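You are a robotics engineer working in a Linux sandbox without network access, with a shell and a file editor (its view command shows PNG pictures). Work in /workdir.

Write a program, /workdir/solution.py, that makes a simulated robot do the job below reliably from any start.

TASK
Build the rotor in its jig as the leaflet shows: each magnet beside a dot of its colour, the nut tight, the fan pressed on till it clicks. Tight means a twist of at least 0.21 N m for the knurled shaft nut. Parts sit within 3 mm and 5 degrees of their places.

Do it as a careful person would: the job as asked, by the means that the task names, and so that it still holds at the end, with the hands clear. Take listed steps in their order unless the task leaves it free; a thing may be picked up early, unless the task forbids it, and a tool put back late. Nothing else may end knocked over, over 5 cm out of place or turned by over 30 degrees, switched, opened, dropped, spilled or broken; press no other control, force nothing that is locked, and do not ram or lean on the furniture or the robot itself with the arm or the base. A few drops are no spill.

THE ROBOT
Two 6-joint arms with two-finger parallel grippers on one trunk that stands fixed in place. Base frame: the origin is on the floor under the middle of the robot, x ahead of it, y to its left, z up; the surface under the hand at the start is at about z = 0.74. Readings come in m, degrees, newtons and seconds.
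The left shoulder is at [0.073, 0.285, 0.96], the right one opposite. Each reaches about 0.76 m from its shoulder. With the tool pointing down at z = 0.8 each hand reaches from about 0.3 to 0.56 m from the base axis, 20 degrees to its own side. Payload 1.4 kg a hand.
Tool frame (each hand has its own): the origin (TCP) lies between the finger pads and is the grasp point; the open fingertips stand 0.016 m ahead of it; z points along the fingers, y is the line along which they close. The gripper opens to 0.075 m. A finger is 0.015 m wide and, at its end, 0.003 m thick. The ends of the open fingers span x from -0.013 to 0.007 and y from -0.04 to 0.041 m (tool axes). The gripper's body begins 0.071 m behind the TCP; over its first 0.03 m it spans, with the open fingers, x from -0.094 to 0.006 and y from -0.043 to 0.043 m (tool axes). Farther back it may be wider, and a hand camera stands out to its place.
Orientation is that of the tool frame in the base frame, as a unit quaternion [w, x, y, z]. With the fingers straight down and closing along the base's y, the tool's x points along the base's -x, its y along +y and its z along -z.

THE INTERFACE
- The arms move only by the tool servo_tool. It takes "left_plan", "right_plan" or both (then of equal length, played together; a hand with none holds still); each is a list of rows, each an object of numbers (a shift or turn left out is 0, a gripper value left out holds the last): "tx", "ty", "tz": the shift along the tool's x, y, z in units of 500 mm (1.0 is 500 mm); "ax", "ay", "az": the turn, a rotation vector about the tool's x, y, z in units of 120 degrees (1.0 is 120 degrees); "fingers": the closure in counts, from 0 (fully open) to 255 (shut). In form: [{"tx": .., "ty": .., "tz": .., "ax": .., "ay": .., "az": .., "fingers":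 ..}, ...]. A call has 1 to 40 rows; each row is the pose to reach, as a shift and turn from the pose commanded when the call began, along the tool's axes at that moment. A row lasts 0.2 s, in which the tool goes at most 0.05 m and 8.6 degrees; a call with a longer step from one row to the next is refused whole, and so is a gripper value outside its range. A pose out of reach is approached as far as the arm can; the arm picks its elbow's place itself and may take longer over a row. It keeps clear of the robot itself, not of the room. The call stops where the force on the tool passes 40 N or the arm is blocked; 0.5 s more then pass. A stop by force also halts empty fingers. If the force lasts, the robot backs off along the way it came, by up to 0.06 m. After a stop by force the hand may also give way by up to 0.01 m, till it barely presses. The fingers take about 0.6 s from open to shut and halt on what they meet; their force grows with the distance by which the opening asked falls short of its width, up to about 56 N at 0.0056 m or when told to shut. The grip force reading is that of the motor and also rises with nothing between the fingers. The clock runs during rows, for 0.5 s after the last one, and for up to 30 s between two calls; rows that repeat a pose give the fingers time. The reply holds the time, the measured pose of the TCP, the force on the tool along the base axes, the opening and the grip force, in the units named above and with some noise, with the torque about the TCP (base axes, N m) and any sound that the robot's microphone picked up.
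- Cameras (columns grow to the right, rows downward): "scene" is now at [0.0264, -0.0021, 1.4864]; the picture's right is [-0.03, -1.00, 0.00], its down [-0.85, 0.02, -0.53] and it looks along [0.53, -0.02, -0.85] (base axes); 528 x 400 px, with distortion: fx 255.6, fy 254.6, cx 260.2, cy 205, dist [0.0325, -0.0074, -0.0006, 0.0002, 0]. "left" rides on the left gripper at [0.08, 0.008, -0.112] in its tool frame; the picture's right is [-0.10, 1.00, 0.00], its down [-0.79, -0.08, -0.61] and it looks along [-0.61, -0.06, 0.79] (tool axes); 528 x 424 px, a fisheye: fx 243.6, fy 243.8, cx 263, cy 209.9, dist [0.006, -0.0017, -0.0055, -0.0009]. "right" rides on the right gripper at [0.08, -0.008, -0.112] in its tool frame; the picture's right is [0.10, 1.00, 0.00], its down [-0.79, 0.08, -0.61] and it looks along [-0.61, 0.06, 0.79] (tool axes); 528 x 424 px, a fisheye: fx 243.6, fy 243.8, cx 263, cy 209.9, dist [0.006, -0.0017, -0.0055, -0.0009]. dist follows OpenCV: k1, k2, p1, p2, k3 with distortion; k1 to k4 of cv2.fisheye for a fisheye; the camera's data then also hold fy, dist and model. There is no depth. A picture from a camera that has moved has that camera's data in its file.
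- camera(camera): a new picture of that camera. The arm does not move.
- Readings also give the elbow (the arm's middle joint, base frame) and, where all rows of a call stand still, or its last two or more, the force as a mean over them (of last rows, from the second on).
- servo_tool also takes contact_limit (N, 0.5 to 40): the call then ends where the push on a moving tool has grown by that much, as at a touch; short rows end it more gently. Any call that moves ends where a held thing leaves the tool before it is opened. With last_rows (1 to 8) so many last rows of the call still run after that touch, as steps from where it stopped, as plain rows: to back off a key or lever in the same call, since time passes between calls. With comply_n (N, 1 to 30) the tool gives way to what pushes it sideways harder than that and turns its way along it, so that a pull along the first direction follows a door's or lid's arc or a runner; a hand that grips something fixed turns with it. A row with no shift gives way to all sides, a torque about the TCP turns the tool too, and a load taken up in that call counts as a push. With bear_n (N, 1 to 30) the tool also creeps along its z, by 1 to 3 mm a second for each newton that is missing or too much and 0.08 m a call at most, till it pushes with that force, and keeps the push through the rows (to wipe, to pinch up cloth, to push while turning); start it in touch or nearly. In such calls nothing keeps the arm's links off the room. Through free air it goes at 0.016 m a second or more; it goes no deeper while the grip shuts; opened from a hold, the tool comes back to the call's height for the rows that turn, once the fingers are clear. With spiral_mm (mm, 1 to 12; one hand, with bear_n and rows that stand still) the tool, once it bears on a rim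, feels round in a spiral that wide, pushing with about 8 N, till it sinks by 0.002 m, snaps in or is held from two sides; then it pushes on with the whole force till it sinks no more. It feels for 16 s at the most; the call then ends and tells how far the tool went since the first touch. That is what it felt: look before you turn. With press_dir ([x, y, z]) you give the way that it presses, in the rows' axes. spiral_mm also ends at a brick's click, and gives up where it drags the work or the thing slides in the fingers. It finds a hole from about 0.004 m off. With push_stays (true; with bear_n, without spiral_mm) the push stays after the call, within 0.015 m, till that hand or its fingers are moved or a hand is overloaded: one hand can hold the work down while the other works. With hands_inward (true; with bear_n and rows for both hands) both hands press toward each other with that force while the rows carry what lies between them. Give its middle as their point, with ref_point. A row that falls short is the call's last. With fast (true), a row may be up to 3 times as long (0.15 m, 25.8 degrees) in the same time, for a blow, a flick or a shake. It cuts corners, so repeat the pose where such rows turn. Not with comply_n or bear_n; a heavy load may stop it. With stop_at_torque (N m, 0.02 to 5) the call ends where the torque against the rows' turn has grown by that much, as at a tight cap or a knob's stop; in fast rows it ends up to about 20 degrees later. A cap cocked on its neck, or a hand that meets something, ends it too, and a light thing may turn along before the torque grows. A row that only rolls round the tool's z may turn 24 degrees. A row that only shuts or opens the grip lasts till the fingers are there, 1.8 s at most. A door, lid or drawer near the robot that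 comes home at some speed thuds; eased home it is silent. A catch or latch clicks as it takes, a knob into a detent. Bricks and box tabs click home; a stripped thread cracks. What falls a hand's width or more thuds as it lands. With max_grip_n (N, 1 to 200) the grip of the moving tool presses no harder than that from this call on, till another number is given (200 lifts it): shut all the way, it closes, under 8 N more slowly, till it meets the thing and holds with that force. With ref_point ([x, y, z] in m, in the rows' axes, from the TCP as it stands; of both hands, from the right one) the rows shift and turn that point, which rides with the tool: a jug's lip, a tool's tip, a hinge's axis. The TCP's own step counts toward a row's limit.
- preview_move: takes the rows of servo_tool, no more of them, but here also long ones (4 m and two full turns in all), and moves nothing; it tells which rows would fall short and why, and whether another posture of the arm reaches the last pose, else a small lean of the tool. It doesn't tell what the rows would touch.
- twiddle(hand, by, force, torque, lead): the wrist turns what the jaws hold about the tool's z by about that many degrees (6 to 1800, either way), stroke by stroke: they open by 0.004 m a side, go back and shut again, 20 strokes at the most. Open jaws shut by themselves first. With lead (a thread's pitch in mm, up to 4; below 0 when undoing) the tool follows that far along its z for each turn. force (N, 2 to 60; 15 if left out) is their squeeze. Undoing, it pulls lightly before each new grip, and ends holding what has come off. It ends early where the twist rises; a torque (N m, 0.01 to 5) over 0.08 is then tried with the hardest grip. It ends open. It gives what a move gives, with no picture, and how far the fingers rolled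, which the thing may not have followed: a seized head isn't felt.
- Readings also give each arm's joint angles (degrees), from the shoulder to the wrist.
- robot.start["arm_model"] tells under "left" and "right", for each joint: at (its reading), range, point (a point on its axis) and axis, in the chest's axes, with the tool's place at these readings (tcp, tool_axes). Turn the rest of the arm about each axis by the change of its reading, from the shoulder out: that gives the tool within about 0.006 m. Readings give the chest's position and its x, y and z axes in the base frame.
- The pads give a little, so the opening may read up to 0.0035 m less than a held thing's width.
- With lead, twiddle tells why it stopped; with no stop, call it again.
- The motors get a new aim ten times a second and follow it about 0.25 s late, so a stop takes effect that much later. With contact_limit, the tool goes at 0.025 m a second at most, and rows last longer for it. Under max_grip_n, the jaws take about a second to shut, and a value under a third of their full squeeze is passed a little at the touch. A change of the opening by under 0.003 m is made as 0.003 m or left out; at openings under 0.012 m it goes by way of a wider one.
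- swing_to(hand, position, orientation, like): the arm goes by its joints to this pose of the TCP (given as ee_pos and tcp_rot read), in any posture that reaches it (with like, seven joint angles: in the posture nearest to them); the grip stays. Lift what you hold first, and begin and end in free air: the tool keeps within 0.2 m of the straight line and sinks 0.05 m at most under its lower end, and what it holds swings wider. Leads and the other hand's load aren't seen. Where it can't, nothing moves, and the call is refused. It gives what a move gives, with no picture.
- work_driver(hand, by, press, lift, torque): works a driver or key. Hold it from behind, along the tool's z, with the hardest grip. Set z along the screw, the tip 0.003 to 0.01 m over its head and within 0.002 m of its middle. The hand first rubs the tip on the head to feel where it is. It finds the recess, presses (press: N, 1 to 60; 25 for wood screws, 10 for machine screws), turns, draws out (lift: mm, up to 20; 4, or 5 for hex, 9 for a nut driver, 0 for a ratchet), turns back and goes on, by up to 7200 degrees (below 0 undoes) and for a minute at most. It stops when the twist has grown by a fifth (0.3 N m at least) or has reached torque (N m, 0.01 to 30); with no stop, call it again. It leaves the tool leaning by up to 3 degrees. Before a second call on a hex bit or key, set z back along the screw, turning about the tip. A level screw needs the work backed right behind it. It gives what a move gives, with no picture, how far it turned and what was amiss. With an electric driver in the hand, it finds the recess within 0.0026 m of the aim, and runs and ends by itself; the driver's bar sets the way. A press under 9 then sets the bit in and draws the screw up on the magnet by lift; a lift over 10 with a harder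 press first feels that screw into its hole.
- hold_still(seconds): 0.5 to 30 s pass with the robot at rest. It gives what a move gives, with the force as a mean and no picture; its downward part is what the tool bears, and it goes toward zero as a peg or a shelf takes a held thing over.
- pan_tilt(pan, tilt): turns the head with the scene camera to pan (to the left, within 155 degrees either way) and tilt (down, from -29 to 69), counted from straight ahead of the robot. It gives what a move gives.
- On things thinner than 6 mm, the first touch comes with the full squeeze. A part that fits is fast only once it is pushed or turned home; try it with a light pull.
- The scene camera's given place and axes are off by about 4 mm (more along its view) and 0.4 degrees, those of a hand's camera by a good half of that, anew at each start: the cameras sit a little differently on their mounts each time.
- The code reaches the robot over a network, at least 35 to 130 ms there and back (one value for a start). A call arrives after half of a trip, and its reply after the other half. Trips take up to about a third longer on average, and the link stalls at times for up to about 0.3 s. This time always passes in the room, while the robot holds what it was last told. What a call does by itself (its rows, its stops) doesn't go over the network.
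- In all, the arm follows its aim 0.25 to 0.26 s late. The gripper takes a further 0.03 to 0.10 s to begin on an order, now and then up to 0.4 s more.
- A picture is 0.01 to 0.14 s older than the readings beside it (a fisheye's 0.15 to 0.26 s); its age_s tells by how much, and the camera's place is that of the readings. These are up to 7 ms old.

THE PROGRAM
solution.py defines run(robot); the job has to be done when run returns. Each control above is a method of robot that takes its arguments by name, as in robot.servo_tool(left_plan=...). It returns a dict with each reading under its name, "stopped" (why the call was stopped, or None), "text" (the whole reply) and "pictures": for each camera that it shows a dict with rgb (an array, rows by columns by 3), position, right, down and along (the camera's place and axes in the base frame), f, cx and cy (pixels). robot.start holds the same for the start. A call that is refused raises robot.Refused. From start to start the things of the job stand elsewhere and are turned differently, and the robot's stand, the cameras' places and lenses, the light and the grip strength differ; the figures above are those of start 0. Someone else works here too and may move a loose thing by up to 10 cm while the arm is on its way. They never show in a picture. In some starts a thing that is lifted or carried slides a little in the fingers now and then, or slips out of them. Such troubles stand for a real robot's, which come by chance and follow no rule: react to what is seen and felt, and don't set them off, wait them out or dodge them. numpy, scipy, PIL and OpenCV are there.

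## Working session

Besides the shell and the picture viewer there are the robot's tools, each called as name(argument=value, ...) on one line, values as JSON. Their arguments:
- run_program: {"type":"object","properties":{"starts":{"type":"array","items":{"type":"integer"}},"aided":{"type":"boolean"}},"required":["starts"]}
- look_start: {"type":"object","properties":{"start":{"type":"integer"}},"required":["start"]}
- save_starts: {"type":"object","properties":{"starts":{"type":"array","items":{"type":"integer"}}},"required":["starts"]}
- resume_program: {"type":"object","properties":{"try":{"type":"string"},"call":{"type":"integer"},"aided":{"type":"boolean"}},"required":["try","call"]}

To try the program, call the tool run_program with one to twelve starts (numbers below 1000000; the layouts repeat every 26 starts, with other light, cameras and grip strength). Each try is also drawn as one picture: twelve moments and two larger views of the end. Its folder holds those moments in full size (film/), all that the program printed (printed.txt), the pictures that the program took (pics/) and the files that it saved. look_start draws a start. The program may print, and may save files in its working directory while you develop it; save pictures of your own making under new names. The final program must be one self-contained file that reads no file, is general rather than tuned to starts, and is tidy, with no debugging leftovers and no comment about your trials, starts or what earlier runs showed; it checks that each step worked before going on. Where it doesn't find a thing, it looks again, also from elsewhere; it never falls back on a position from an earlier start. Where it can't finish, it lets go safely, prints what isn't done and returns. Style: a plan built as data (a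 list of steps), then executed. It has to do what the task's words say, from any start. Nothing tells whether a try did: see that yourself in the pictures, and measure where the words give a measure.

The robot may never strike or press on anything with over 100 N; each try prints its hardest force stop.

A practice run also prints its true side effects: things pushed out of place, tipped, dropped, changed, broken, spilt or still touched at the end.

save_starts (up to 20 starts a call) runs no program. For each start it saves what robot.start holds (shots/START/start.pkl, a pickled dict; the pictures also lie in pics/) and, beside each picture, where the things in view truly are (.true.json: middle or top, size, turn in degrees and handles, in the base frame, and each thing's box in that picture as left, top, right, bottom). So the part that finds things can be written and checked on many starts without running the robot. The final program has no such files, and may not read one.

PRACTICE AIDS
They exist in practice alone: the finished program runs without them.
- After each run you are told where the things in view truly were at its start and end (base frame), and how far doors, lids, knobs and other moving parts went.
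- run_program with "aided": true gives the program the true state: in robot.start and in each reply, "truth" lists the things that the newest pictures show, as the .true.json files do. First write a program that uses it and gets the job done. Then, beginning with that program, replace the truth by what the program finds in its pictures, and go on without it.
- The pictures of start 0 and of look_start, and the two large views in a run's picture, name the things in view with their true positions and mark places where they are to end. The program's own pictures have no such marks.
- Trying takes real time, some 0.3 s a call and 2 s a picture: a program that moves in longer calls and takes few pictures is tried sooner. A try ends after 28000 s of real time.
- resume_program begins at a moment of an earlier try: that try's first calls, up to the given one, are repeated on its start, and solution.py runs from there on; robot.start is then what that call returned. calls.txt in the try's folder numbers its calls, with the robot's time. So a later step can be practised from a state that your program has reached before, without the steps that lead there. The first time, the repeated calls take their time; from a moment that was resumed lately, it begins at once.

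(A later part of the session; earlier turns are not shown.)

```bash
cd /workdir && cat src/e_arm.py src/f_plan.py
```

```text
# ---------------------------------------------------------------- driving the arms

OPEN = 75 * MM
FRICTION = DEG * np.array([0.05, 0.35, 0, 0.7, 0.6, 0.6])
STIFFNESS = np.array([80, 80, 80, 10, 10, 10])
WEIGHT = {"shaft": 1.2, "core": 3.2, "ring": 0.9, "nut": 0.4}


class Rig:
    """The robot, with its latest readings and what has been learnt from them."""

    def __init__(self, robot):
        self.robot, self.world, self.state = robot, World(), {}
        self.take(robot.start)
        self.arms = {hand: Arm(self, hand) for hand in HANDS}

    def take(self, reply):
        self.state.update(reply)
        for hand in HANDS:
            self.world.note(hand, self.reading(hand))
            self.world.width[hand] = self.state[hand + "_width"]

    def reading(self, hand):
        w, x, y, z = self.state[hand + "_tcp_rot"]
        return pose(self.state[hand + "_ee_pos"], Rotation.from_quat([x, y, z, w]).as_matrix())

    def call(self, control, **arguments):
        reply = getattr(self.robot, control)(**arguments)
        self.take(reply)
        return reply

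    def picture(self, camera):
        time.sleep(0.5)
        return Picture(self.robot.camera(camera=camera)["pictures"][camera])


class Arm:
    """Poses given to an arm are true ones; only its aim is counted as the readings are."""

    def __init__(self, rig, hand):
        self.rig, self.world, self.hand = rig, rig.world, hand
        self.aim, self.aim_known, self.held = rig.reading(hand), False, None

    @property
    def tool(self):
        return self.world.tool(self.hand)

    @property
    def width(self):
        return self.world.width[self.hand]

    def send(self, aims, width=None, **options):
        """One call of servo_tool through the given aims."""
        rows = []
        for aim in aims:
            step = inverse(self.aim) @ aim
            values = np.r_[step[:3, 3] / 0.5, Rotation.from_matrix(step[:3, :3]).as_rotvec() / (120 * DEG)]
            rows.append(dict(zip(("tx", "ty", "tz", "ax", "ay", "az"), values.tolist())))
            if width is not None:
                rows[-1]["fingers"] = int(np.clip(round(255 * (1 - width / OPEN)), 0, 255))
        reply = self.rig.call("servo_tool", **{self.hand + "_plan": rows}, **options)
        self.aim = aims[-1]
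        if reply["stopped"] or "bear_n" in options:
            for arm in self.rig.arms.values():
                arm.aim, arm.aim_known = self.rig.reading(arm.hand), False
        return reply

    def grip(self, width, force=200):
        return self.send([self.aim], width, max_grip_n=force)

    def find_aim(self):
        """After a stop the robot's own aim is not known: set it anew, where the arm stands."""
        if not self.aim_known:
            self.aim, self.aim_known = self.rig.reading(self.hand), True
            self.rig.call("swing_to", hand=self.hand, position=self.aim[:3, 3].tolist(),
                          orientation=self.rig.state[self.hand + "_tcp_rot"],
                          like=self.rig.state[self.hand + "_joint angles"])

    def aim_for(self, goal):
        """The aim that leaves the tool at goal, though each joint stops short by friction and sags under a load."""
        q = joints_for(self.hand, self.world.reading_for(self.hand, goal))[0]
        T, axes, points = forward(self.hand, q)
        weight = WEIGHT.get(self.held.kind, 0) if self.held else 0
        sag = weight * (np.cross(T[:3, 3] - points, UP) * axes).sum(1) / STIFFNESS
        return forward(self.hand, q + sag + FRICTION * np.tanh((q - self.world.joints[self.hand]) / (0.5 * DEG)))[0]

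    def line(self, goal, step=12 * MM, **options):
        whole = gap(self.aim, self.aim_for(goal))
        count = int(max(np.linalg.norm(whole[:3]) / step, np.linalg.norm(whole[3:]) / (5 * DEG))) + 1
        return self.send([nudged(self.aim, whole * min((i + 1) / count, 1)) for i in range(count + 2)], **options)

    def travel(self, goal):
        """Go through free air, round whatever stands in the way."""
        self.find_aim()
        points = np.vstack([finger_cloud(self.width), BODY_CLOUD])
        if self.held:
            points = np.vstack([points, carry(self.held.base, cloud(self.held.shapes, 8 * MM))])
        for corner in route(self.hand, self.tool, goal, points, self.world.standing()):
            aims = between(self.hand, self.aim, self.aim_for(corner), 35 * MM, 7.5 * DEG)
            for part in np.array_split(aims, len(aims) // 16 + 1):
                self.send(list(part))

    def settle(self, goal, point, within, tries=10):
        """Bring the tool to goal, so that a point given in its axes is within (across, up, tilt) of its place."""
        for attempt in range(tries):
            tool = self.tool
            miss, twist = carry(goal, point) - carry(tool, point), gap(tool, goal)[3:]
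            off = np.array([np.linalg.norm(miss[:2]), abs(miss[2]), np.linalg.norm(twist)])
            if (off < within).all():
                return True
            if attempt == 0 and (off > [3 * MM, 4 * MM, 1.5 * DEG]).any():
                self.line(goal)
            else:
                twist *= 0.7 * (off[2] > 0.8 * within[2])
                self.send([nudged(self.aim, np.r_[0.6 * miss - np.cross(twist, tool[:3, :3] @ point), twist])] * 2)
        return False


# ---------------------------------------------------------------- choosing grips and ways

Grip = namedtuple("Grip", "tips width room force")
GRIPS = {   # height of the fingertips on the part, its width there, extra opening, squeeze in N
    "shaft": Grip(76 * MM, 12 * MM, 24 * MM, 45),
    "core": Grip(12 * MM, 56 * MM, 19 * MM, 50),
    "ring": Grip(5.5 * MM, 28 * MM, 18 * MM, 35),
    "nut": Grip(2.5 * MM, 28 * MM, 18 * MM, 30),
    "fan": Grip(2.5 * MM, 54 * MM, 18 * MM, 15),
    "edges": Grip(20 * MM, 16 * MM, 12 * MM, 50),
    "faces": Grip(20 * MM, 5 * MM, 14 * MM, 50),
}
End = namedtuple("End", "poses rise opening")   # where a part may lie, how far it goes straight up, share of the opening
Hold = namedtuple("Hold", "cost hand grip tool picks")   # the tool's pose in the part's axes, the pose picked at each end
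NO_HOLD = Hold(np.inf, None, None, None, None)
PAD, TIP = np.array([0, 0, 9 * MM]), np.array([5.9 * MM, 0, 15.6 * MM])
PITCHES = DEG * np.arange(10, 51, 2.5)
PARKED = {hand: pose([0.22, 0.5 * SIDE[hand], 0.98], pointing(45 * DEG * SIDE[hand], 10 * DEG)) for hand in HANDS}


def cloud(shapes, step):
    return np.vstack([shape.edges(np.ones(3), step)[:, :3] for shape in shapes])


FINGER_CLOUD = {side: np.vstack([cloud(FINGERS[side][:3], 4 * MM), cloud(FINGERS[side][3:], 11 * MM)])
                for side in FINGERS}
BODY_CLOUD = cloud(PALM + CAMERA_ARM, 12 * MM)


def finger_cloud(width):
    return np.vstack([points + [0, side * width / 2, 0] for side, points in FINGER_CLOUD.items()])


def distances(points, scene, far=25 * MM):
    """How near a cloud of points comes to each body of a scene."""
    out = np.full(len(scene), far)
    low, high = points.min(0), points.max(0)
    for k, (shapes, T) in enumerate(scene):
        for shape in shapes:
            middle = carry(T, shape.middle)
            if np.linalg.norm(middle - np.clip(middle, low, high)) < shape.bound + far:
                out[k] = min(out[k], shape.distance((points - T[:3, 3]) @ T[:3, :3]).min())
    return out


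def gripping(grip, heading, pitch):
    """The tool's pose in the axes of an upright part that it grips."""
    R = pointing(heading, pitch)
    return pose(np.r_[-(R @ PAD)[:2], grip.tips - (R @ TIP)[2]], R)


def strain(hand, T):
    """The cost of working at the arm's limits."""
    ease = ease_of_reach(hand, T)
    return np.where(ease > 4, 60 / np.clip(ease, 4, 60) - 1, np.inf)


def crowding(T, width, scene):
    """The cost of the hand's nearness to things."""
    body = carry(T, BODY_CLOUD)
    room = np.r_[distances(carry(T, finger_cloud(width)), scene), distances(body, scene) - 3 * MM,
                 body[:, 2].min() - TABLE]
    return np.inf if room.min() < 0.5 * MM else 12 * np.exp(-room / (3 * MM)).sum()


def best_hold(ends, grips, scene):
    """The easiest hold on a part that serves at each of ends; grips lists (grip, headings in the part's axes)."""
    options = []
    for grip, headings in grips:
        tools = np.array([gripping(grip, heading, pitch) for heading in headings for pitch in PITCHES])
        for hand in HANDS:
            cost, picks = np.tile(((PITCHES / DEG - 27) / 15) ** 2, len(headings)), []
            for end in ends:
                T = np.array(end.poses)[:, None] @ tools
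                strains = np.maximum(strain(hand, T), strain(hand, shifted(T, UP * end.rise)))
                cost, picks = cost + strains.min(0), picks + [strains.argmin(0)]
            options += [Hold(cost[i], hand, grip, tools[i], [pick[i] for pick in picks])
                        for i in np.flatnonzero(cost < np.inf)]
    best = NO_HOLD
    for hold in sorted(options, key=lambda option: option.cost):
        cost = hold.cost
        for end, pick in zip(ends, hold.picks):
            if cost < best.cost:
                cost += crowding(end.poses[pick] @ hold.tool, hold.grip.width + end.opening * hold.grip.room, scene)
        best = min(best, hold._replace(cost=cost), key=lambda option: option.cost)
    return best


def between(hand, start, goal, step, angle):
    """Poses from start, left out, to goal, along a straight line of the joints."""
    q0, q1 = joints_for(hand, start)[0], joints_for(hand, goal)[0]
    poses = np.array([forward(hand, q0 + (q1 - q0) * share)[0] for share in np.linspace(0, 1, 7)])
    legs = np.array([gap(a, b) for a, b in zip(poses, poses[1:])])
    count = 6 * max(np.linalg.norm(legs[:, :3], axis=1).max() / step, np.linalg.norm(legs[:, 3:], axis=1).max() / angle)
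    return [forward(hand, q0 + (q1 - q0) * share)[0] for share in np.linspace(0, 1, int(count) + 2)[1:]]


def lifted(hand, T, height):
    """T raised to a height, and drawn toward the shoulder as far as the arm needs for it."""
    back = unit((SHOULDER[hand] - T[:3, 3]) * [1, 1, 0])
    choices = [shifted(T, UP * max(height - T[2, 3], 0) + back * far) for far in np.arange(0, 0.15, 0.01)]
    return max(choices, key=lambda choice: min(ease_of_reach(hand, choice), 12))


def route(hand, start, goal, points, scene):
    """The corners of a low way for the hand's cloud of points that keeps clear of a scene."""
    def room(T):
        cloud_there = carry(T, points)
        return min(distances(cloud_there, scene).min(initial=25 * MM), cloud_there[:, 2].min() - TABLE)

    def tightness(corners):
        worst = 0.0
        for a, b in zip([start] + corners, corners):
            for T in between(hand, a, b, 12 * MM, 5 * DEG):
                needed = min(own + 0.25 * np.linalg.norm(T[:3, 3] - end[:3, 3]) for end, own in ends)
                worst = max(worst, min(needed, 22 * MM) - room(T))
        return worst

    ends = [(T, min(room(T), 8 * MM) - 2 * MM) for T in (start, goal)]
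    ways = [[goal]] + [[lifted(hand, T, height) for T in (start, goal) if T[2, 3] < height] + [goal]
                       for height in np.arange(0.82, 1.05, 0.03)]
    tried = []
    for corners in ways:
        tried.append((tightness(corners), corners))
        if tried[-1][0] <= 0:
            break
    return min(tried, key=lambda way: way[0])[1]
```

```bash
cd /workdir && cat src/g_job.py devtail.py x7.py build.sh
```

```text
# ---------------------------------------------------------------- the work

ANY_HEADING = DEG * np.arange(-180, 180, 5)
RESTING = spread(1, 1, 0.1, 0.1, 0.1, 2)
WOBBLE = spread(0, 0, 0.03, 0.25, 0.25, 0.3)
SLIP = spread(0.1, 0.05, 0.1, 0.1, 0.25, 0.3)


class Trouble(Exception):
    """A step didn't go as it should."""


def level_axes(tool):
    """A level pose at the finger pads, with y along the line on which they close."""
    return upright(*carry(tool, PAD), np.arctan2(-tool[0, 1], tool[1, 1]))


def backed(tool, far):
    return shifted(tool, far * unit(UP * 0.4 - tool[:3, 2]))


class Job:
    def __init__(self, robot):
        self.rig = Rig(robot)
        self.world, self.arms = self.rig.world, self.rig.arms
        self.part, self.magnets, self.dots, self.rotor = {}, [], [], None

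    # ---- seeing

    def look(self, camera, **options):
        """Take a picture and learn from it; a held part may have shifted in the fingers since the last."""
        self.picture, held = self.rig.picture(camera), camera in self.arms and self.arms[camera].held
        if self.rotor:
            self.world.doubt(self.rotor, WOBBLE, self.world.pose(self.part["jig"]) @ pose(UP * 27 * MM))
        for slip in (1, 20):
            if held:
                self.world.doubt(held, slip * SLIP, level_axes(self.arms[camera].tool))
            shares = self.world.observe(camera, self.picture, **options)
            if not held or shares.get(held, 0) > FAIR_SHARE:
                break
        return shares

    def park(self, *hands):
        for hand in hands:
            if np.linalg.norm(gap(self.arms[hand].tool, PARKED[hand])[:3]) > 40 * MM:
                self.arms[hand].travel(PARKED[hand])

    def survey(self):
        """Find everything with the head's camera, then learn each arm's errors from its own camera."""
        for arm in self.arms.values():
            arm.line(shifted(arm.tool, UP * max(0.97 - arm.tool[2, 3], 0)), 30 * MM)
        self.park(*HANDS)
        self.rig.call("pan_tilt", pan=0, tilt=55)
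        picture = self.rig.picture("scene")
        view = self.world.view("scene", picture)
        self.world.add("leaflet", view.leaflet(), RESTING)
        for kinds in (("holder", "jig", "stand"), ("fan", "core", "shaft", "ring", "nut")):
            view.blank(self.world.standing())
            for kind, (likeness, T) in view.find(kinds).items():
                self.part[kind] = self.world.add(kind, T, spread(15, 15, 0.1, 0.1, 0.1, 3))
                self.part[kind].shapes = LOOKS[kind][0]
        self.world.observe("scene", picture)
        for hand, arm in self.arms.items():
            arm.travel(pose([0.36, 0.16 * SIDE[hand], 0.97], pointing(-15 * DEG * SIDE[hand], 10 * DEG)))
            self.look(hand, fingers=True)
            arm.travel(pose([0.48, 0.12 * SIDE[hand], 0.93], pointing(-30 * DEG * SIDE[hand], 25 * DEG)))
            self.look(hand, fingers=True)
            self.park(hand)

    def inspect(self, thing, slant=0.0):
        """Look down at a thing from near by; gives the view."""
        centre = self.world.pose(thing)[:3, 3]
        hand = min(HANDS, key=lambda h: np.linalg.norm(centre - SHOULDER[h]))
        out = centre - SHOULDER[hand]
        R = pointing(np.arctan2(out[1], out[0]) + slant, 15 * DEG)
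        self.park(*set(HANDS) - {hand})
        self.arms[hand].travel(lifted(hand, pose(centre - R @ [0.04, 0, 0], R), 0.9))
        if self.look(hand).get(thing, 0) < FAIR_SHARE:
            raise Trouble(f"the {thing.kind} isn't where it was")
        return self.world.view(hand, self.picture)

    def read_mark(self, thing):
        """Find how a shaft or core is turned, from its white mark."""
        shapes = core_shapes(["purple"] * 6) if thing.kind == "core" else SHAPES["shaft"]
        yaws = DEG * np.arange(-180, 180, 4)
        for slant in (0, 50 * DEG, -50 * DEG):
            view, at = self.inspect(thing, slant), self.world.pose(thing)[:3, 3]
            misfit = view.choose([[(shapes, upright(*at, yaw))] for yaw in yaws], view.window(shapes, pose(at), 0))
            best = yaws[misfit.argmin()]
            rival = misfit[np.abs(wrap(yaws - best)) > 14 * DEG].min()
            if rival - misfit.min() > 0.1 * (np.median(misfit) - misfit.min()) + 1:
                break
        T = upright(*at, best)
        if thing.kind == "core":
            dots = carry(T, np.array([[*polar(DOT_RADIUS, angle), 32] for angle in SLOTS]) * MM)
            self.dots = ["red" if redness > 0 else "blue" for redness in view.redness(dots)]
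            shapes = core_shapes(self.dots)
        thing.shapes = shapes
        self.world.put(thing, T, spread(0.7, 0.7, 0.1, 0.1, 0.1, 3))

    def read_magnets(self):
        holder = self.part["holder"]
        view = self.inspect(holder)
        holder.shapes = SHAPES["holder"]
        for x, y in POCKETS:
            T = self.world.pose(holder) @ upright(x * MM, y * MM, POCKET_FLOOR, np.pi / 2)
            redness = np.median(view.redness(carry(T, np.outer([20, 24, 28], UP) * MM)))
            self.magnets.append(self.world.add("red" if redness > 0 else "blue", T, spread(0.7, 0.7, 0.1, 0.7, 0.7, 2)))

    # ---- handling

    def pick(self, thing, hold):
        arm = self.arms[hold.hand]
        self.park(*set(HANDS) - {hold.hand})
        arm.grip(hold.grip.width + hold.grip.room)
        arm.travel(backed(self.world.pose(thing) @ hold.tool, 55 * MM))
        if self.look(arm.hand).get(thing, 0) < FAIR_SHARE:
            raise Trouble(f"the {thing.kind} isn't where it was")
        arm.line(shifted(self.world.pose(thing) @ hold.tool, UP * 4 * MM))
        self.look(arm.hand)
        arm.settle(self.world.pose(thing) @ hold.tool, PAD, (1 * MM, 1 * MM, 0.8 * DEG))
        self.look(arm.hand)
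        arm.grip(0, hold.grip.force)
        if abs(arm.width - hold.grip.width + 1.5 * MM) > 3 * MM:
            raise Trouble(f"the grip missed the {thing.kind}")
        self.attach(arm, thing)
        arm.line(shifted(arm.tool, UP * 20 * MM), 6 * MM)

    def attach(self, arm, thing):
        """The closing fingers centre a part and square it to their pads."""
        tool, T = arm.tool, self.world.pose(thing)
        across, pads = tool[:3, 1], level_axes(tool)
        height = pads[2, 3] - T[2, 3]
        middle, up = carry(T, UP * height), unit(T[:3, 2] - across * (T[:3, 2] @ across))
        front = T[:3, 0]
        if thing in self.magnets:
            front = max((across, -across, np.cross(across, up), np.cross(up, across)), key=lambda way: way @ front)
        front = unit(front - up * (front @ up))
        T = pose(middle - across * ((middle - tool[:3, 3]) @ across) - up * height, np.c_[front, np.cross(up, front), up])
        self.world.put(thing, T, spread(0.6, 0.3, 0.8, 0.4, 0.7, 0.5 if thing in self.magnets else 2), arm.hand, pads)
        arm.held = thing

    def tool_for(self, arm, T):
        return T @ inverse(arm.held.base)

    def height(self, thing, place):
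        """How far a thing is above a place."""
        return (inverse(place) @ self.world.pose(thing))[2, 3]

    def line_up(self, arm, target):
        """Look and correct till the held part is at the pose that target() gives."""
        for _ in range(4):
            self.look(arm.hand)
            before = arm.tool
            there = arm.settle(self.tool_for(arm, target()), arm.held.base[:3, 3], (0.7 * MM, 1.3 * MM, 1.2 * DEG))
            if there and np.linalg.norm(gap(before, arm.tool)[:3]) < 2 * MM:
                break

    def enter(self, arm, place, entry):
        """Set the held part onto or into the work, which it meets at the height entry over the pose place()."""
        def over(height):
            toward_arm = unit((SHOULDER[arm.hand] - place()[:3, 3]) * [1, 1, 0])
            return shifted(place() @ pose(UP * (entry + height)), 0.4 * MM * toward_arm)

        arm.travel(self.tool_for(arm, over(12 * MM)))
        for _ in range(8):
            self.line_up(arm, lambda: over(3 * MM))
            for goal in (over(-4 * MM), over(-9 * MM)):
                arm.line(self.tool_for(arm, goal), 2 * MM)
                self.look(arm.hand)
            if self.height(arm.held, place()) < entry - 4.5 * MM:
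                return
            arm.line(self.tool_for(arm, over(6 * MM)), 4 * MM)
        raise Trouble(f"the {arm.held.kind} won't go on")

    def lower(self, arm, place, bottom):
        """Let the held part down to a height over its place, with a little twist where it binds."""
        for _ in range(10):
            height = self.height(arm.held, place)
            if height < bottom + 2 * MM:
                break
            goal = self.tool_for(arm, place @ pose(UP * max(height - 14 * MM, bottom - 2 * MM)))
            arm.line(goal, 3 * MM)
            if self.height(arm.held, place) > height - 4 * MM:
                for twist in (5, -5, 0):
                    arm.line(swung(goal, place[:3, 3], twist * DEG))
                if self.height(arm.held, place) > height - 4 * MM:
                    break

    def release(self, arm, opening):
        """Take the strain off the arm, open the fingers and draw back."""
        arm.held = None
        arm.send([self.rig.reading(arm.hand)])
        arm.grip(opening)
        arm.line(backed(arm.tool, 50 * MM), 8 * MM)


# ======== development harness (not part of the final program)
import pickle, traceback, os
np.set_printoptions(linewidth=200, precision=2, suppress=True)
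def mmdeg(v): return np.asarray(v) * [1e3, 1e3, 1e3, 1 / DEG, 1 / DEG, 1 / DEG]
LOG = []
class Spy:
    def __init__(self, robot): self._r = robot; self.start = robot.start; self.Refused = robot.Refused; self.n = 0
    def __getattr__(self, name):
        def f(**k):
            r = getattr(self._r, name)(**k); self.n += 1
            e = {a: b for a, b in r.items() if a != 'pictures'}
            if r.get('pictures'):
                e['pictures'] = {c: {**p, 'rgb': cv2.imencode('.png', p['rgb'], [cv2.IMWRITE_PNG_COMPRESSION, 1])[1]} for c, p in r['pictures'].items()}
            LOG.append(('call', self.n, name, k, e))
            return r
        return f
def dump():
    pickle.dump(LOG, open('log.pkl', 'wb'))
import copy
RIG = [None]
def now(): return RIG[0].robot.n
def desc(T):
    return '(%.1f %.1f %.1f) tilt %.1f,%.1f yaw %.1f' % (*(T[:3, 3] - [0, 0, TABLE]) * 1e3, T[0, 2] / DEG, T[1, 2] / DEG, yaw_of(T) / DEG)
def wrapm(cls, name, post):
    f = getattr(cls, name)
    def g(self, *a, **k):
        pre = (now() if RIG[0] else 0)
        r = f(self, *a, **k); post(self, r, pre, *a, **k); return r
    setattr(cls, name, g)
_obs = World.observe
def observe(self, name, picture, **k):
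    before = pickle.dumps(self); t = time.process_time()
    r = _obs(self, name, picture, **k)
    LOG.append(('obs', now(), name, k, before, pickle.dumps(self)))
    old = pickle.loads(before)
    if name != 'scene': old.note(name, picture.told @ inverse(MOUNT[name]))
    print(' #%d look %s %.1fs' % (now(), name, time.process_time() - t), mmdeg(gap(old.tool(name), self.tool(name))) if name != 'scene' else '',
          ' '.join(f'{k.kind[:2]}{int(v*100)}' for k, v in r.items()),
          *['held %s %s' % (t.kind, mmdeg(gap(old.pose(o), old.tool(t.hand) @ t.base))) for t, o in zip(self.things, old.things) if t.hand])
    return r
World.observe = observe
_settle = Arm.settle
def settle(self, goal, point, within, **k):
    n = now(); r = _settle(self, goal, point, within, **k)
    print(' #%d settle %d calls' % (now(), now() - n), r, (carry(goal, point) - carry(self.tool, point)) * 1e3, gap(self.tool, goal)[3:] / DEG); return r
Arm.settle = settle
def post_send(self, r, n, aims, width=None, **k):
    LOG.append(('aim', now(), self.hand, aims[-1], self.rig.reading(self.hand), self.held and self.held.kind, len(aims)))
    h = self.hand; extra = [l for l in r['text'].split('\n') if not l.startswith(('time:', 'left_', 'right_', 'chest', 'head pan', 'left joints allow', 'right joints allow'))]
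    if r['stopped'] or extra or k:
        print(' #%d send' % now(), h[0], {a: (np.round(b, 2) if a != 'press_dir' else 1) for a, b in k.items()}, 't', r['time'], 'F', r[h + '_force'], 'M', r[h + '_torque'], 'w %.1f' % (r[h + '_width'] * 1e3), 'g', r[h + '_gripper_force'], r['stopped'], extra)
wrapm(Arm, 'send', post_send)
def mark(job, tag=''):
    robot = job.rig.robot; job.rig.robot = None; pic = job.__dict__.pop('picture', None)
    LOG.append(('mark', robot.n, tag, pickle.dumps(job))); job.rig.robot = robot; job.picture = pic
    print('== mark', tag, 'at call', robot.n, 't', job.rig.state['time'])
def begin(robot, run=None, tag=None):
    sys.modules['sol'] = _m
    robot = Spy(robot); LOG.append(('start', {k: v for k, v in robot.start.items() if k != 'pictures'}))
    if run:
        class U(pickle.Unpickler):
            def find_class(self, m, n): return globals()[n] if n in ('Job', 'Rig', 'World', 'Arm', 'Thing', 'Drum', 'Block', 'Hold', 'Grip', 'End') else super().find_class(m, n)
        import io
        e = [e for e in pickle.load(open(f'/workdir/runs/{run}/log.pkl', 'rb')) if e[0] == 'mark' and e[2] == tag][-1]
        job = U(io.BytesIO(e[3])).load(); job.rig.robot = robot; robot.n = e[1]; job.rig.take(robot.start)
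    else: job = Job(robot)
    RIG[0] = job.rig
    return job
import sys, types
if True:
    _m = types.ModuleType('sol'); _m.__dict__.update(globals()); sys.modules['sol'] = _m
    for _c in (Job, Rig, World, Arm, Thing, Drum, Block, Hold, Grip, End): _c.__module__ = 'sol'
def truth_of(job, *names):
    for t in job.rig.state.get('truth') or []:
        if any(n in t['name'] for n in names): print('   TRUTH', t['name'], t['centre'], 'yaw', t['yaw'], 'tilt', t['tilt'], t['foot_top_z'])
def down(arm): return (arm.tool[:3,:3].T@-UP).tolist()
def rel(job,t): return desc(shifted(inverse(job.world.pose(job.part['jig']))@job.world.pose(t),UP*TABLE))
def stack(job,kind,height,entry,bottom):
    w=job.world;t=job.part[kind];yaws=DEG*np.arange(-180,180,10)
    at=lambda y: w.pose(job.rotor)@upright(0,0,height,y)
    hold=best_hold([End([w.pose(t)],.02,1),End([at(y) for y in yaws],entry+.012,1)],[(GRIPS[kind],ANY_HEADING)],w.standing(t));print(kind,hold[:3],hold.tool[:3,2])
    job.pick(t,hold);arm=job.arms[hold.hand];job.look(arm.hand);y=yaws[hold.picks[1]]
    job.enter(arm,lambda:at(y),entry);print(rel(job,t));truth_of(job,kind);mark(job,kind+'on')
    job.lower(arm,at(y),bottom);job.look(arm.hand);print(rel(job,t));truth_of(job,kind);mark(job,kind+'low')
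    job.release(arm,hold.grip.width+hold.grip.room)
    w.put(t,at(y)@pose(UP*bottom),spread(.5,.5,4,1,1,1));job.look(arm.hand);print(rel(job,t));truth_of(job,kind);mark(job,kind)
def run(robot):
    job=begin(robot,'022_start9','hover');w=job.world
    try:
        co=job.rotor=job.part['core'];sh=job.part['shaft'];w.remove(sh);w.remove(job.magnets[0])
        co.shapes=core_shapes(job.dots)+[s.raised(-38*MM) for s in SHAPES['shaft'][:-1]];co.shapes[1]=slot_shape(0,'red')
        arm=job.arms['right'];m=arm.held
        slot=lambda: w.pose(co)@upright(*polar(SLOT_RADIUS*MM,SLOTS[1]),0,SLOTS[1]+np.pi)
        job.enter(arm,slot,32*MM);job.release(arm,23*MM);w.remove(m);co.shapes[2]=slot_shape(1,'blue');job.look('right');truth_of(job,'blue')
        stack(job,'ring',32*MM,44*MM,0)
        co.shapes+=[s.raised(32*MM) for s in SHAPES['ring']];w.remove(job.part['ring'])
        stack(job,'nut',45*MM,31*MM,10*MM)
    except Exception: traceback.print_exc()
    dump()
#!/bin/sh
cd /workdir; cat src/*.py devtail.py "$@" > solution.py; python3 -m py_compile solution.py && wc -l solution.py
```

```bash
cd /workdir && cat src/b_vision.py src/c_world.py
```

```text
# ---------------------------------------------------------------- pictures

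def features(rgb):
    """Log brightness and two log colour ratios, whose steps don't depend on gain or cast."""
    mix = np.float32([[0.25, 1, 0.4], [0.35, -1, 0.4], [0.15, 0, -0.8]])
    return np.log(np.asarray(rgb, np.float32) + 14) @ mix


PALETTE = features(list(COLOURS.values()))
GAMMA = 1.9


class Picture:
    def __init__(self, data):
        self.rgb = np.asarray(data["rgb"], np.float32)
        self.f, self.scale = data["f"], np.array([data["f"], data.get("fy", data["f"])])
        self.centre, self.dist = np.array([data["cx"], data["cy"]]), np.array(data["dist"], float)
        self.fisheye = data["model"] == "fisheye"
        axes = np.array([data["right"], data["down"], data["along"]], float).T
        self.told = pose(data["position"], Rotation.from_matrix(axes).as_matrix())

    def pixels(self, v):
        """Where directions, given in the camera's axes, fall in the picture."""
        k, x, y, z = self.dist, v[..., 0], v[..., 1], v[..., 2]
        if self.fisheye:
            r = np.hypot(x, y) + 1e-12
            t = np.arctan2(r, z)
            t2 = np.minimum(t * t, 1.5)
            s = t * (1 + t2 * (k[0] + t2 * (k[1] + t2 * (k[2] + t2 * k[3])))) / r
            x, y = x * s, y * s
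        else:
            x, y = x / np.maximum(z, 1e-3), y / np.maximum(z, 1e-3)
            r2 = np.minimum(x * x + y * y, 3.0)
            s = 1 + r2 * (k[0] + r2 * (k[1] + r2 * k[4]))
            x, y = (x * s + 2 * k[2] * x * y + k[3] * (r2 + 2 * x * x),
                    y * s + k[2] * (r2 + 2 * y * y) + 2 * k[3] * x * y)
        return np.stack([x, y], -1) * self.scale + self.centre

    def directions(self, uv):
        n = (np.asarray(uv, float).reshape(-1, 1, 2) - self.centre) / self.scale
        undo = cv2.fisheye.undistortPoints if self.fisheye else cv2.undistortPoints
        n = undo(n, np.eye(3), self.dist)[:, 0]
        return unit(np.c_[n, np.ones(len(n))])

    def holds(self, uv):
        inside = ((uv > 4) & (uv < np.array(self.rgb.shape[1::-1]) - 5)).all(-1)
        return inside & (np.linalg.norm(uv - self.centre, axis=-1) < (1.03 * self.f if self.fisheye else np.inf))

    def sample(self, v, image=None):
        uv = self.pixels(v).astype(np.float32)
        return cv2.remap(self.rgb if image is None else image, uv[..., 0], uv[..., 1], cv2.INTER_LINEAR,
                         borderMode=cv2.BORDER_REPLICATE)


def cast(scene, eye, rays):
    """Depth, colour and owner of what each ray meets in a scene of (shapes, pose) bodies."""
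    depth, colour, owner = np.full(len(rays), np.inf), np.zeros(len(rays), int), np.full(len(rays), -1)
    for k, (shapes, T) in enumerate(scene):
        o, d = (eye - T[:3, 3]) @ T[:3, :3], rays @ T[:3, :3]
        for shape in shapes:
            to = shape.middle - o
            near = np.flatnonzero(to @ to - (d @ to) ** 2 < shape.bound ** 2)
            if len(near):
                t, c = shape.hit(o, d[near])
                first = t < depth[near]
                depth[near[first]], colour[near[first]], owner[near[first]] = t[first], c[first], k
    return depth, colour, owner


class Outline:
    """Points on the edges that a camera should see, with the colour step expected across each."""

    def __init__(self, scene, picture, camera, bodies, spacing=3.5):
        self.picture, self.camera, eye = picture, camera, camera[:3, 3]
        found = [np.zeros((0, 7))]
        for k in bodies:
            shapes, T = scene[k]
            local = (eye - T[:3, 3]) @ T[:3, :3]
            step = np.linalg.norm(local - shapes[0].middle) * spacing / picture.f
            e = np.vstack([shape.edges(local, step) for shape in shapes if shape.outline])
            found.append(np.c_[carry(T, e[:, :3]), e[:, 3:] @ T[:3, :3].T, np.full(len(e), k)])
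        e = np.vstack(found)
        e = e[picture.holds(picture.pixels((e[:, :3] - eye) @ camera[:3, :3])) & (e[:, 2] > TABLE + 1.5 * MM)]
        distance = np.linalg.norm(e[:, :3] - eye, axis=1)
        ray = (e[:, :3] - eye) / distance[:, None]
        normal = unit(np.cross(ray, e[:, 3:6]))
        beside = [unit(ray + s * normal / picture.f) for s in (-1, 0, 1)]
        depth, colour, _ = (a.reshape(3, -1) for a in cast(scene, eye, np.vstack(beside)))
        step = PALETTE[colour[2]] - PALETTE[colour[0]]
        shown = (depth[1] > distance - 1.2 * MM) & (depth.min(0) > distance - 12 * MM)
        keep = shown & (np.linalg.norm(step, axis=1) > 0.2)
        self.point, self.body, self.step = e[keep, :3], e[keep, 6].astype(int), step[keep]
        self.ray, self.normal, self.distance = ray[keep], normal[keep], distance[keep]

    def likeness(self, change):
        """How well colour changes, one row of them for each point, resemble the expected steps."""
        size = np.linalg.norm(self.step, axis=1)[:, None]
        way = (self.step / size)[:, None]
        along = (change * way).sum(-1)
        return np.clip((along - 0.7 * np.linalg.norm(change - along[..., None] * way, axis=-1)) / size, 0, None)

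    def measure(self, reach):
        """For each point the offset in pixels to the best edge within reach, and that edge's quality."""
        s = np.arange(-reach - 2, reach + 2.01, 0.5)
        rays = self.ray[:, None] + self.normal[:, None] * (s / self.picture.f)[:, None]
        rgb = self.picture.sample(rays @ self.camera[:3, :3])
        F = features(rgb)
        like = self.likeness(F[:, 4:] - F[:, :-4])
        peak = (like[:, 1:-1] >= like[:, :-2]) & (like[:, 1:-1] > like[:, 2:])
        merit = peak * np.minimum(like[:, 1:-1], 0.6) * np.exp(-0.5 * (s[3:-3] / reach) ** 2)
        row, at = np.arange(len(rgb))[:, None], merit.argmax(1)[:, None] + 3
        light = rgb ** GAMMA
        level = (light * unit(light[row, at + 3] - light[row, at - 3])).sum(-1)
        slope, window = np.gradient(level, axis=1), np.arange(-2, 3)
        at = np.clip(at - 2 + slope[row, at + window].argmax(1)[:, None], 2, len(s) - 3)
        weight = np.maximum(slope[row, at + window] - 0.3 * slope[row, at], 0) + 1e-6
        return (weight * s[at + window]).sum(1) / weight.sum(1), merit.max(1)

    def scores(self, moves, blur):
        """The mean likeness of the outline after each of several rigid moves in the room."""
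        image = cv2.GaussianBlur(features(self.picture.rgb), (0, 0), blur)
        across = self.normal * (self.distance * (0.4 + 1.1 * blur) / self.picture.f)[:, None]
        out = []
        for chunk in np.array_split(moves, len(moves) // 500 + 1):
            M = inverse(self.camera) @ chunk
            a, b = (self.picture.sample(np.tensordot(p, M[:, :3, :3], (1, 2)) + M[:, :3, 3], image)
                    for p in (self.point - across, self.point + across))
            out.append(np.minimum(self.likeness(b - a), 0.4).mean(0))
        return np.concatenate(out) / 0.4

    def lever(self, centre):
        """Pixels by which the points move across their edges per step of a body turning about centre."""
        return np.c_[self.normal, np.cross(self.point - centre, self.normal)] * (self.picture.f / self.distance)[:, None]


# ---------------------------------------------------------------- what is known about the room

def spread(x, y, z, tip_x, tip_y, yaw):
    """Standard deviations of a pose, given in mm and degrees."""
    return np.r_[np.array([x, y, z]) * MM, np.array([tip_x, tip_y, yaw]) * DEG]


PLAY = DEG * np.array([0.1, 0.1, 0.12, 0.15, 0.15, 0.15])
CREEP = spread(0.05, 0.05, 0, 0, 0, 0.1)
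FAIR_SHARE = 0.45


class Thing:
    """A rigid thing, whose pose is counted from the base or from the hand that holds it."""

    def __init__(self, kind, states):
        self.kind, self.shapes, self.states = kind, SHAPES[kind], states
        self.base, self.hand = np.eye(4), None


class World:
    """A Kalman filter over the errors of the joints and cameras and over the poses of all things."""

    def __init__(self):
        self.mean, self.cover, self.things = np.zeros(0), np.zeros((0, 0)), []
        self.offset = {hand: self.allot([2 * DEG] * 6) for hand in HANDS}
        self.sag = {hand: self.allot([0, 3 * DEG, 3 * DEG, 3 * DEG, 0, 0] + np.full(6, 1e-4)) for hand in HANDS}
        self.play = {hand: self.allot(PLAY) for hand in HANDS}
        self.mount = {hand: self.allot(spread(2, 1.5, 2.5, 0.2, 0.2, 0.2)) for hand in HANDS}
        self.head = self.allot(spread(3, 3, 4, 0.4, 0.4, 0.4))
        self.joints, self.width = {}, {}

    def allot(self, sigma):
        first = len(self.mean)
        self.mean = np.r_[self.mean, np.zeros(6)]
        self.cover = np.pad(self.cover, (0, 6))
        self.cover[first:, first:] = np.diag(np.square(sigma))
        return slice(first, first + 6)

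    def add(self, kind, T, sigma):
        self.things.append(Thing(kind, self.allot(sigma)))
        self.things[-1].base = T
        return self.things[-1]

    def remove(self, thing):
        self.things.remove(thing)

    def put(self, thing, T, sigma, hand=None, about=None):
        """Forget where a thing was: it is now at T, and rides with hand if one is named."""
        thing.hand, thing.base = hand, inverse(self.tool(hand)) @ T if hand else T
        self.mean[thing.states], self.cover[thing.states], self.cover[:, thing.states] = 0, 0, 0
        self.doubt(thing, sigma, about)

    def doubt(self, thing, sigma, about=None):
        """Allow for an unknown move of a thing, along and about the axes of the pose about."""
        if about is not None and thing.hand:
            about = inverse(self.tool(thing.hand)) @ about
        about = pose(thing.base[:3, 3]) if about is None else about
        root = np.kron(np.eye(2), about[:3, :3])
        root[:3, 3:] = np.cross(about[:3, :3].T, thing.base[:3, 3] - about[:3, 3]).T
        self.cover[thing.states, thing.states] += root * np.square(sigma) @ root.T

    def loosen(self, states, sigma):
        self.cover[states, states] += np.diag(np.square(sigma))

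    def note(self, hand, reading):
        """Take in a new reading of the tool's pose; the play of a joint is forgotten as it turns."""
        q = joints_for(hand, reading)[0]
        travel = np.abs(q - self.joints.get(hand, q))
        kept = np.exp(-(travel + 0.3 * travel.mean()) / (8 * DEG))
        play = self.play[hand]
        self.mean[play] *= kept
        self.cover[play] *= kept[:, None]
        self.cover[:, play] *= kept
        self.loosen(play, PLAY * np.sqrt(1 - kept ** 2))
        self.joints[hand] = q

    def slope(self, hand, q):
        """How the true joint angles exceed the read ones, per unit of each state."""
        T, axes, points = forward(hand, q)
        weight = np.cross(carry(T, np.array([-0.044, 0, -0.11])) - points, -UP)
        out = np.zeros((6, len(self.mean)))
        out[:, self.offset[hand]] = out[:, self.play[hand]] = np.eye(6)
        out[:, self.sag[hand]] = np.diag((weight * axes).sum(1))
        return out

    def reading_for(self, hand, T):
        """The pose that the arm reads when its tool truly is at T."""
        q = joints_for(hand, T)[0]
        return forward(hand, q - self.slope(hand, q) @ self.mean)[0]

    def place(self, hand, base, states, x):
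        """The pose of something at the states x, and its steps per unit of each state."""
        T, J, axes = base if states is None else nudged(base, x[states]), np.zeros((6, len(x))), np.eye(3)
        if hand:
            slope = self.slope(hand, self.joints[hand])
            tool, joint_axes, points = forward(hand, self.joints[hand] + slope @ x)
            T, axes = tool @ T, tool[:3, :3]
            J = np.c_[np.cross(joint_axes, T[:3, 3] - points), joint_axes].T @ slope
        if states is not None:
            J[:, states] = np.kron(np.eye(2), axes)
        return T, J

    def tool(self, hand):
        return self.place(hand, np.eye(4), None, self.mean)[0]

    def pose(self, thing):
        return self.place(thing.hand, thing.base, thing.states, self.mean)[0]

    def camera(self, name, picture, x):
        if name == "scene":
            return self.place(None, picture.told, self.head, x)
        return self.place(name, MOUNT[name], self.mount[name], x)

    def bodies(self, x):
        """Shapes, pose and steps of all things, and then of each hand's two fingers and palm."""
        out = [(thing.shapes, *self.place(thing.hand, thing.base, thing.states, x)) for thing in self.things]
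        for hand in HANDS:
            for shapes, side in ((FINGERS[1], 1), (FINGERS[-1], -1), (PALM, 0)):
                out.append((shapes, *self.place(hand, pose([0, side * self.width[hand] / 2, 0]), None, x)))
        return out

    def scene(self):
        return [body[:2] for body in self.bodies(self.mean)]

    def standing(self, *but):
        return [(thing.shapes, thing.base) for thing in self.things if not thing.hand and thing not in but]

    def view(self, name, picture):
        return View(picture, self.camera(name, picture, self.mean)[0])

    def outline(self, name, picture, chosen, x):
        """The outline of the chosen bodies, and the pixels by which it moves per unit of each state."""
        bodies, (camera, steps) = self.bodies(x), self.camera(name, picture, x)
        outline = Outline([body[:2] for body in bodies], picture, camera, chosen)
        J = -outline.lever(camera[:3, 3]) @ steps
        for k in chosen:
            mine = outline.body == k
            J[mine] += outline.lever(bodies[k][1][:3, 3])[mine] @ bodies[k][2]
        return outline, J

    def search(self, name, picture, chosen, x, cover):
        """Draw likely states at random, ever nearer the best so far, till the outline lies on edges."""
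        outline, J = self.outline(name, picture, chosen, x)
        if len(J) < 12:
            return x
        values, vectors = np.linalg.eigh(cover)
        root = vectors * np.sqrt(np.maximum(values, 0))
        _, pixels, ways = np.linalg.svd(J @ root / np.sqrt(len(J)), full_matrices=False)
        root, pixels = root @ ways[:6].T, pixels[:6]
        width, random = 1.3 * pixels, np.random.default_rng(0)
        bodies, (camera, steps) = self.bodies(x), self.camera(name, picture, x)
        centre, own = bodies[chosen[0]][1][:3, 3], bodies[chosen[0]][2] * (len(chosen) == 1)
        relative = own - np.r_[steps[:3] + np.cross(steps[3:].T, centre - camera[:3, 3]).T, steps[3:]]
        best = np.zeros((1, 6))
        while width[0] > 1.2:
            draws = np.repeat(best, 3000 // len(best) if width[0] > 6 else 600 // len(best), 0)
            draws[1:] += random.normal(size=draws[1:].shape) * width / pixels
            step = draws @ (relative @ root).T
            pivot = camera[:3, 3] if len(chosen) > 1 else centre
            moves = np.tile(np.eye(4), (len(step), 1, 1))
            moves[:, :3, :3] = turn(step[:, 3:])
            moves[:, :3, 3] = step[:, :3] + np.cross(step[:, 3:], pivot - centre) + pivot - moves[:, :3, :3] @ pivot
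            score = outline.scores(moves, np.clip(width[0] / 5, 0.8, 3)) - 0.002 * (draws ** 2).sum(1)
            best, width = draws[np.argsort(-score)[:6]], np.minimum(width, width[0] / 3.5)
        return x + root @ best[0]

    def refine(self, name, picture, chosen, x, reaches):
        """Fit the states to the edges near the outline; gives them, their covariance and each body's share met."""
        prior = np.linalg.inv(self.cover)
        for reach in reaches:
            outline, J = self.outline(name, picture, chosen, x)
            if not len(J):
                return self.mean, self.cover, {}
            offset, quality = outline.measure(reach)
            count = np.bincount(outline.body)[outline.body]
            trust, step = (quality > 0.15) / (0.3 + count / 150), np.zeros(len(x))
            for scale in (1.0, 0.5, 0.25, 0.25):
                weight = trust / (1 + ((offset - J @ step) / (scale * reach)) ** 2)
                info = prior + J.T @ (J * weight[:, None])
                step = np.linalg.solve(info, J.T @ (weight * offset) + prior @ (self.mean - x))
            x = x + step
        met = (quality > 0.15) & (np.abs(offset - J @ step) < 0.9)
        shares = {k: met[outline.body == k].mean() for k in chosen if (outline.body == k).sum() >= 10}
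        return x, np.linalg.inv(info), shares

    def observe(self, name, picture, fingers=False):
        """Learn from a picture. Gives, for each thing in view, the share of its outline that was met."""
        if name != "scene":
            self.note(name, picture.told @ inverse(MOUNT[name]))
        for thing in self.things:
            self.loosen(thing.states, CREEP)
        eye = self.camera(name, picture, self.mean)[0][:3, 3]
        near = [k for k, thing in enumerate(self.things) if thing.kind != "leaflet"
                and np.linalg.norm(self.pose(thing)[:3, 3] - eye) < (1.5 if name == "scene" else 0.5)]
        steady = sorted((k for k in near if not self.things[k].hand), key=lambda k: self.things[k].kind != "jig")
        x = self.search(name, picture, steady, self.mean, self.cover) if len(steady) > 1 else self.mean
        for k in near:
            own = np.zeros_like(self.cover)
            states = self.things[k].states
            own[states, states] = self.cover[states, states]
            if np.trace(own[states, states][:3, :3]) > (0.8 * MM) ** 2 or self.things[k].hand:
                x = self.search(name, picture, [k], x, own)
        if fingers:
            first = len(self.things) + 3 * HANDS.index(name)
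            near += [first, first + 1]
        x, cover, shares = self.refine(name, picture, near, x, (8, 5, 3, 2) if fingers else (4, 3, 2))
        good = [k for k in shares if shares[k] > FAIR_SHARE]
        if len(good) < len(shares):
            x, cover, _ = self.refine(name, picture, good, x, (2,))
        self.mean, self.cover = x, (cover + cover.T) / 2
        for thing in self.things:
            thing.base, self.mean[thing.states] = nudged(thing.base, x[thing.states]), 0
        return {self.things[k]: share for k, share in shares.items() if k < len(self.things)}
```

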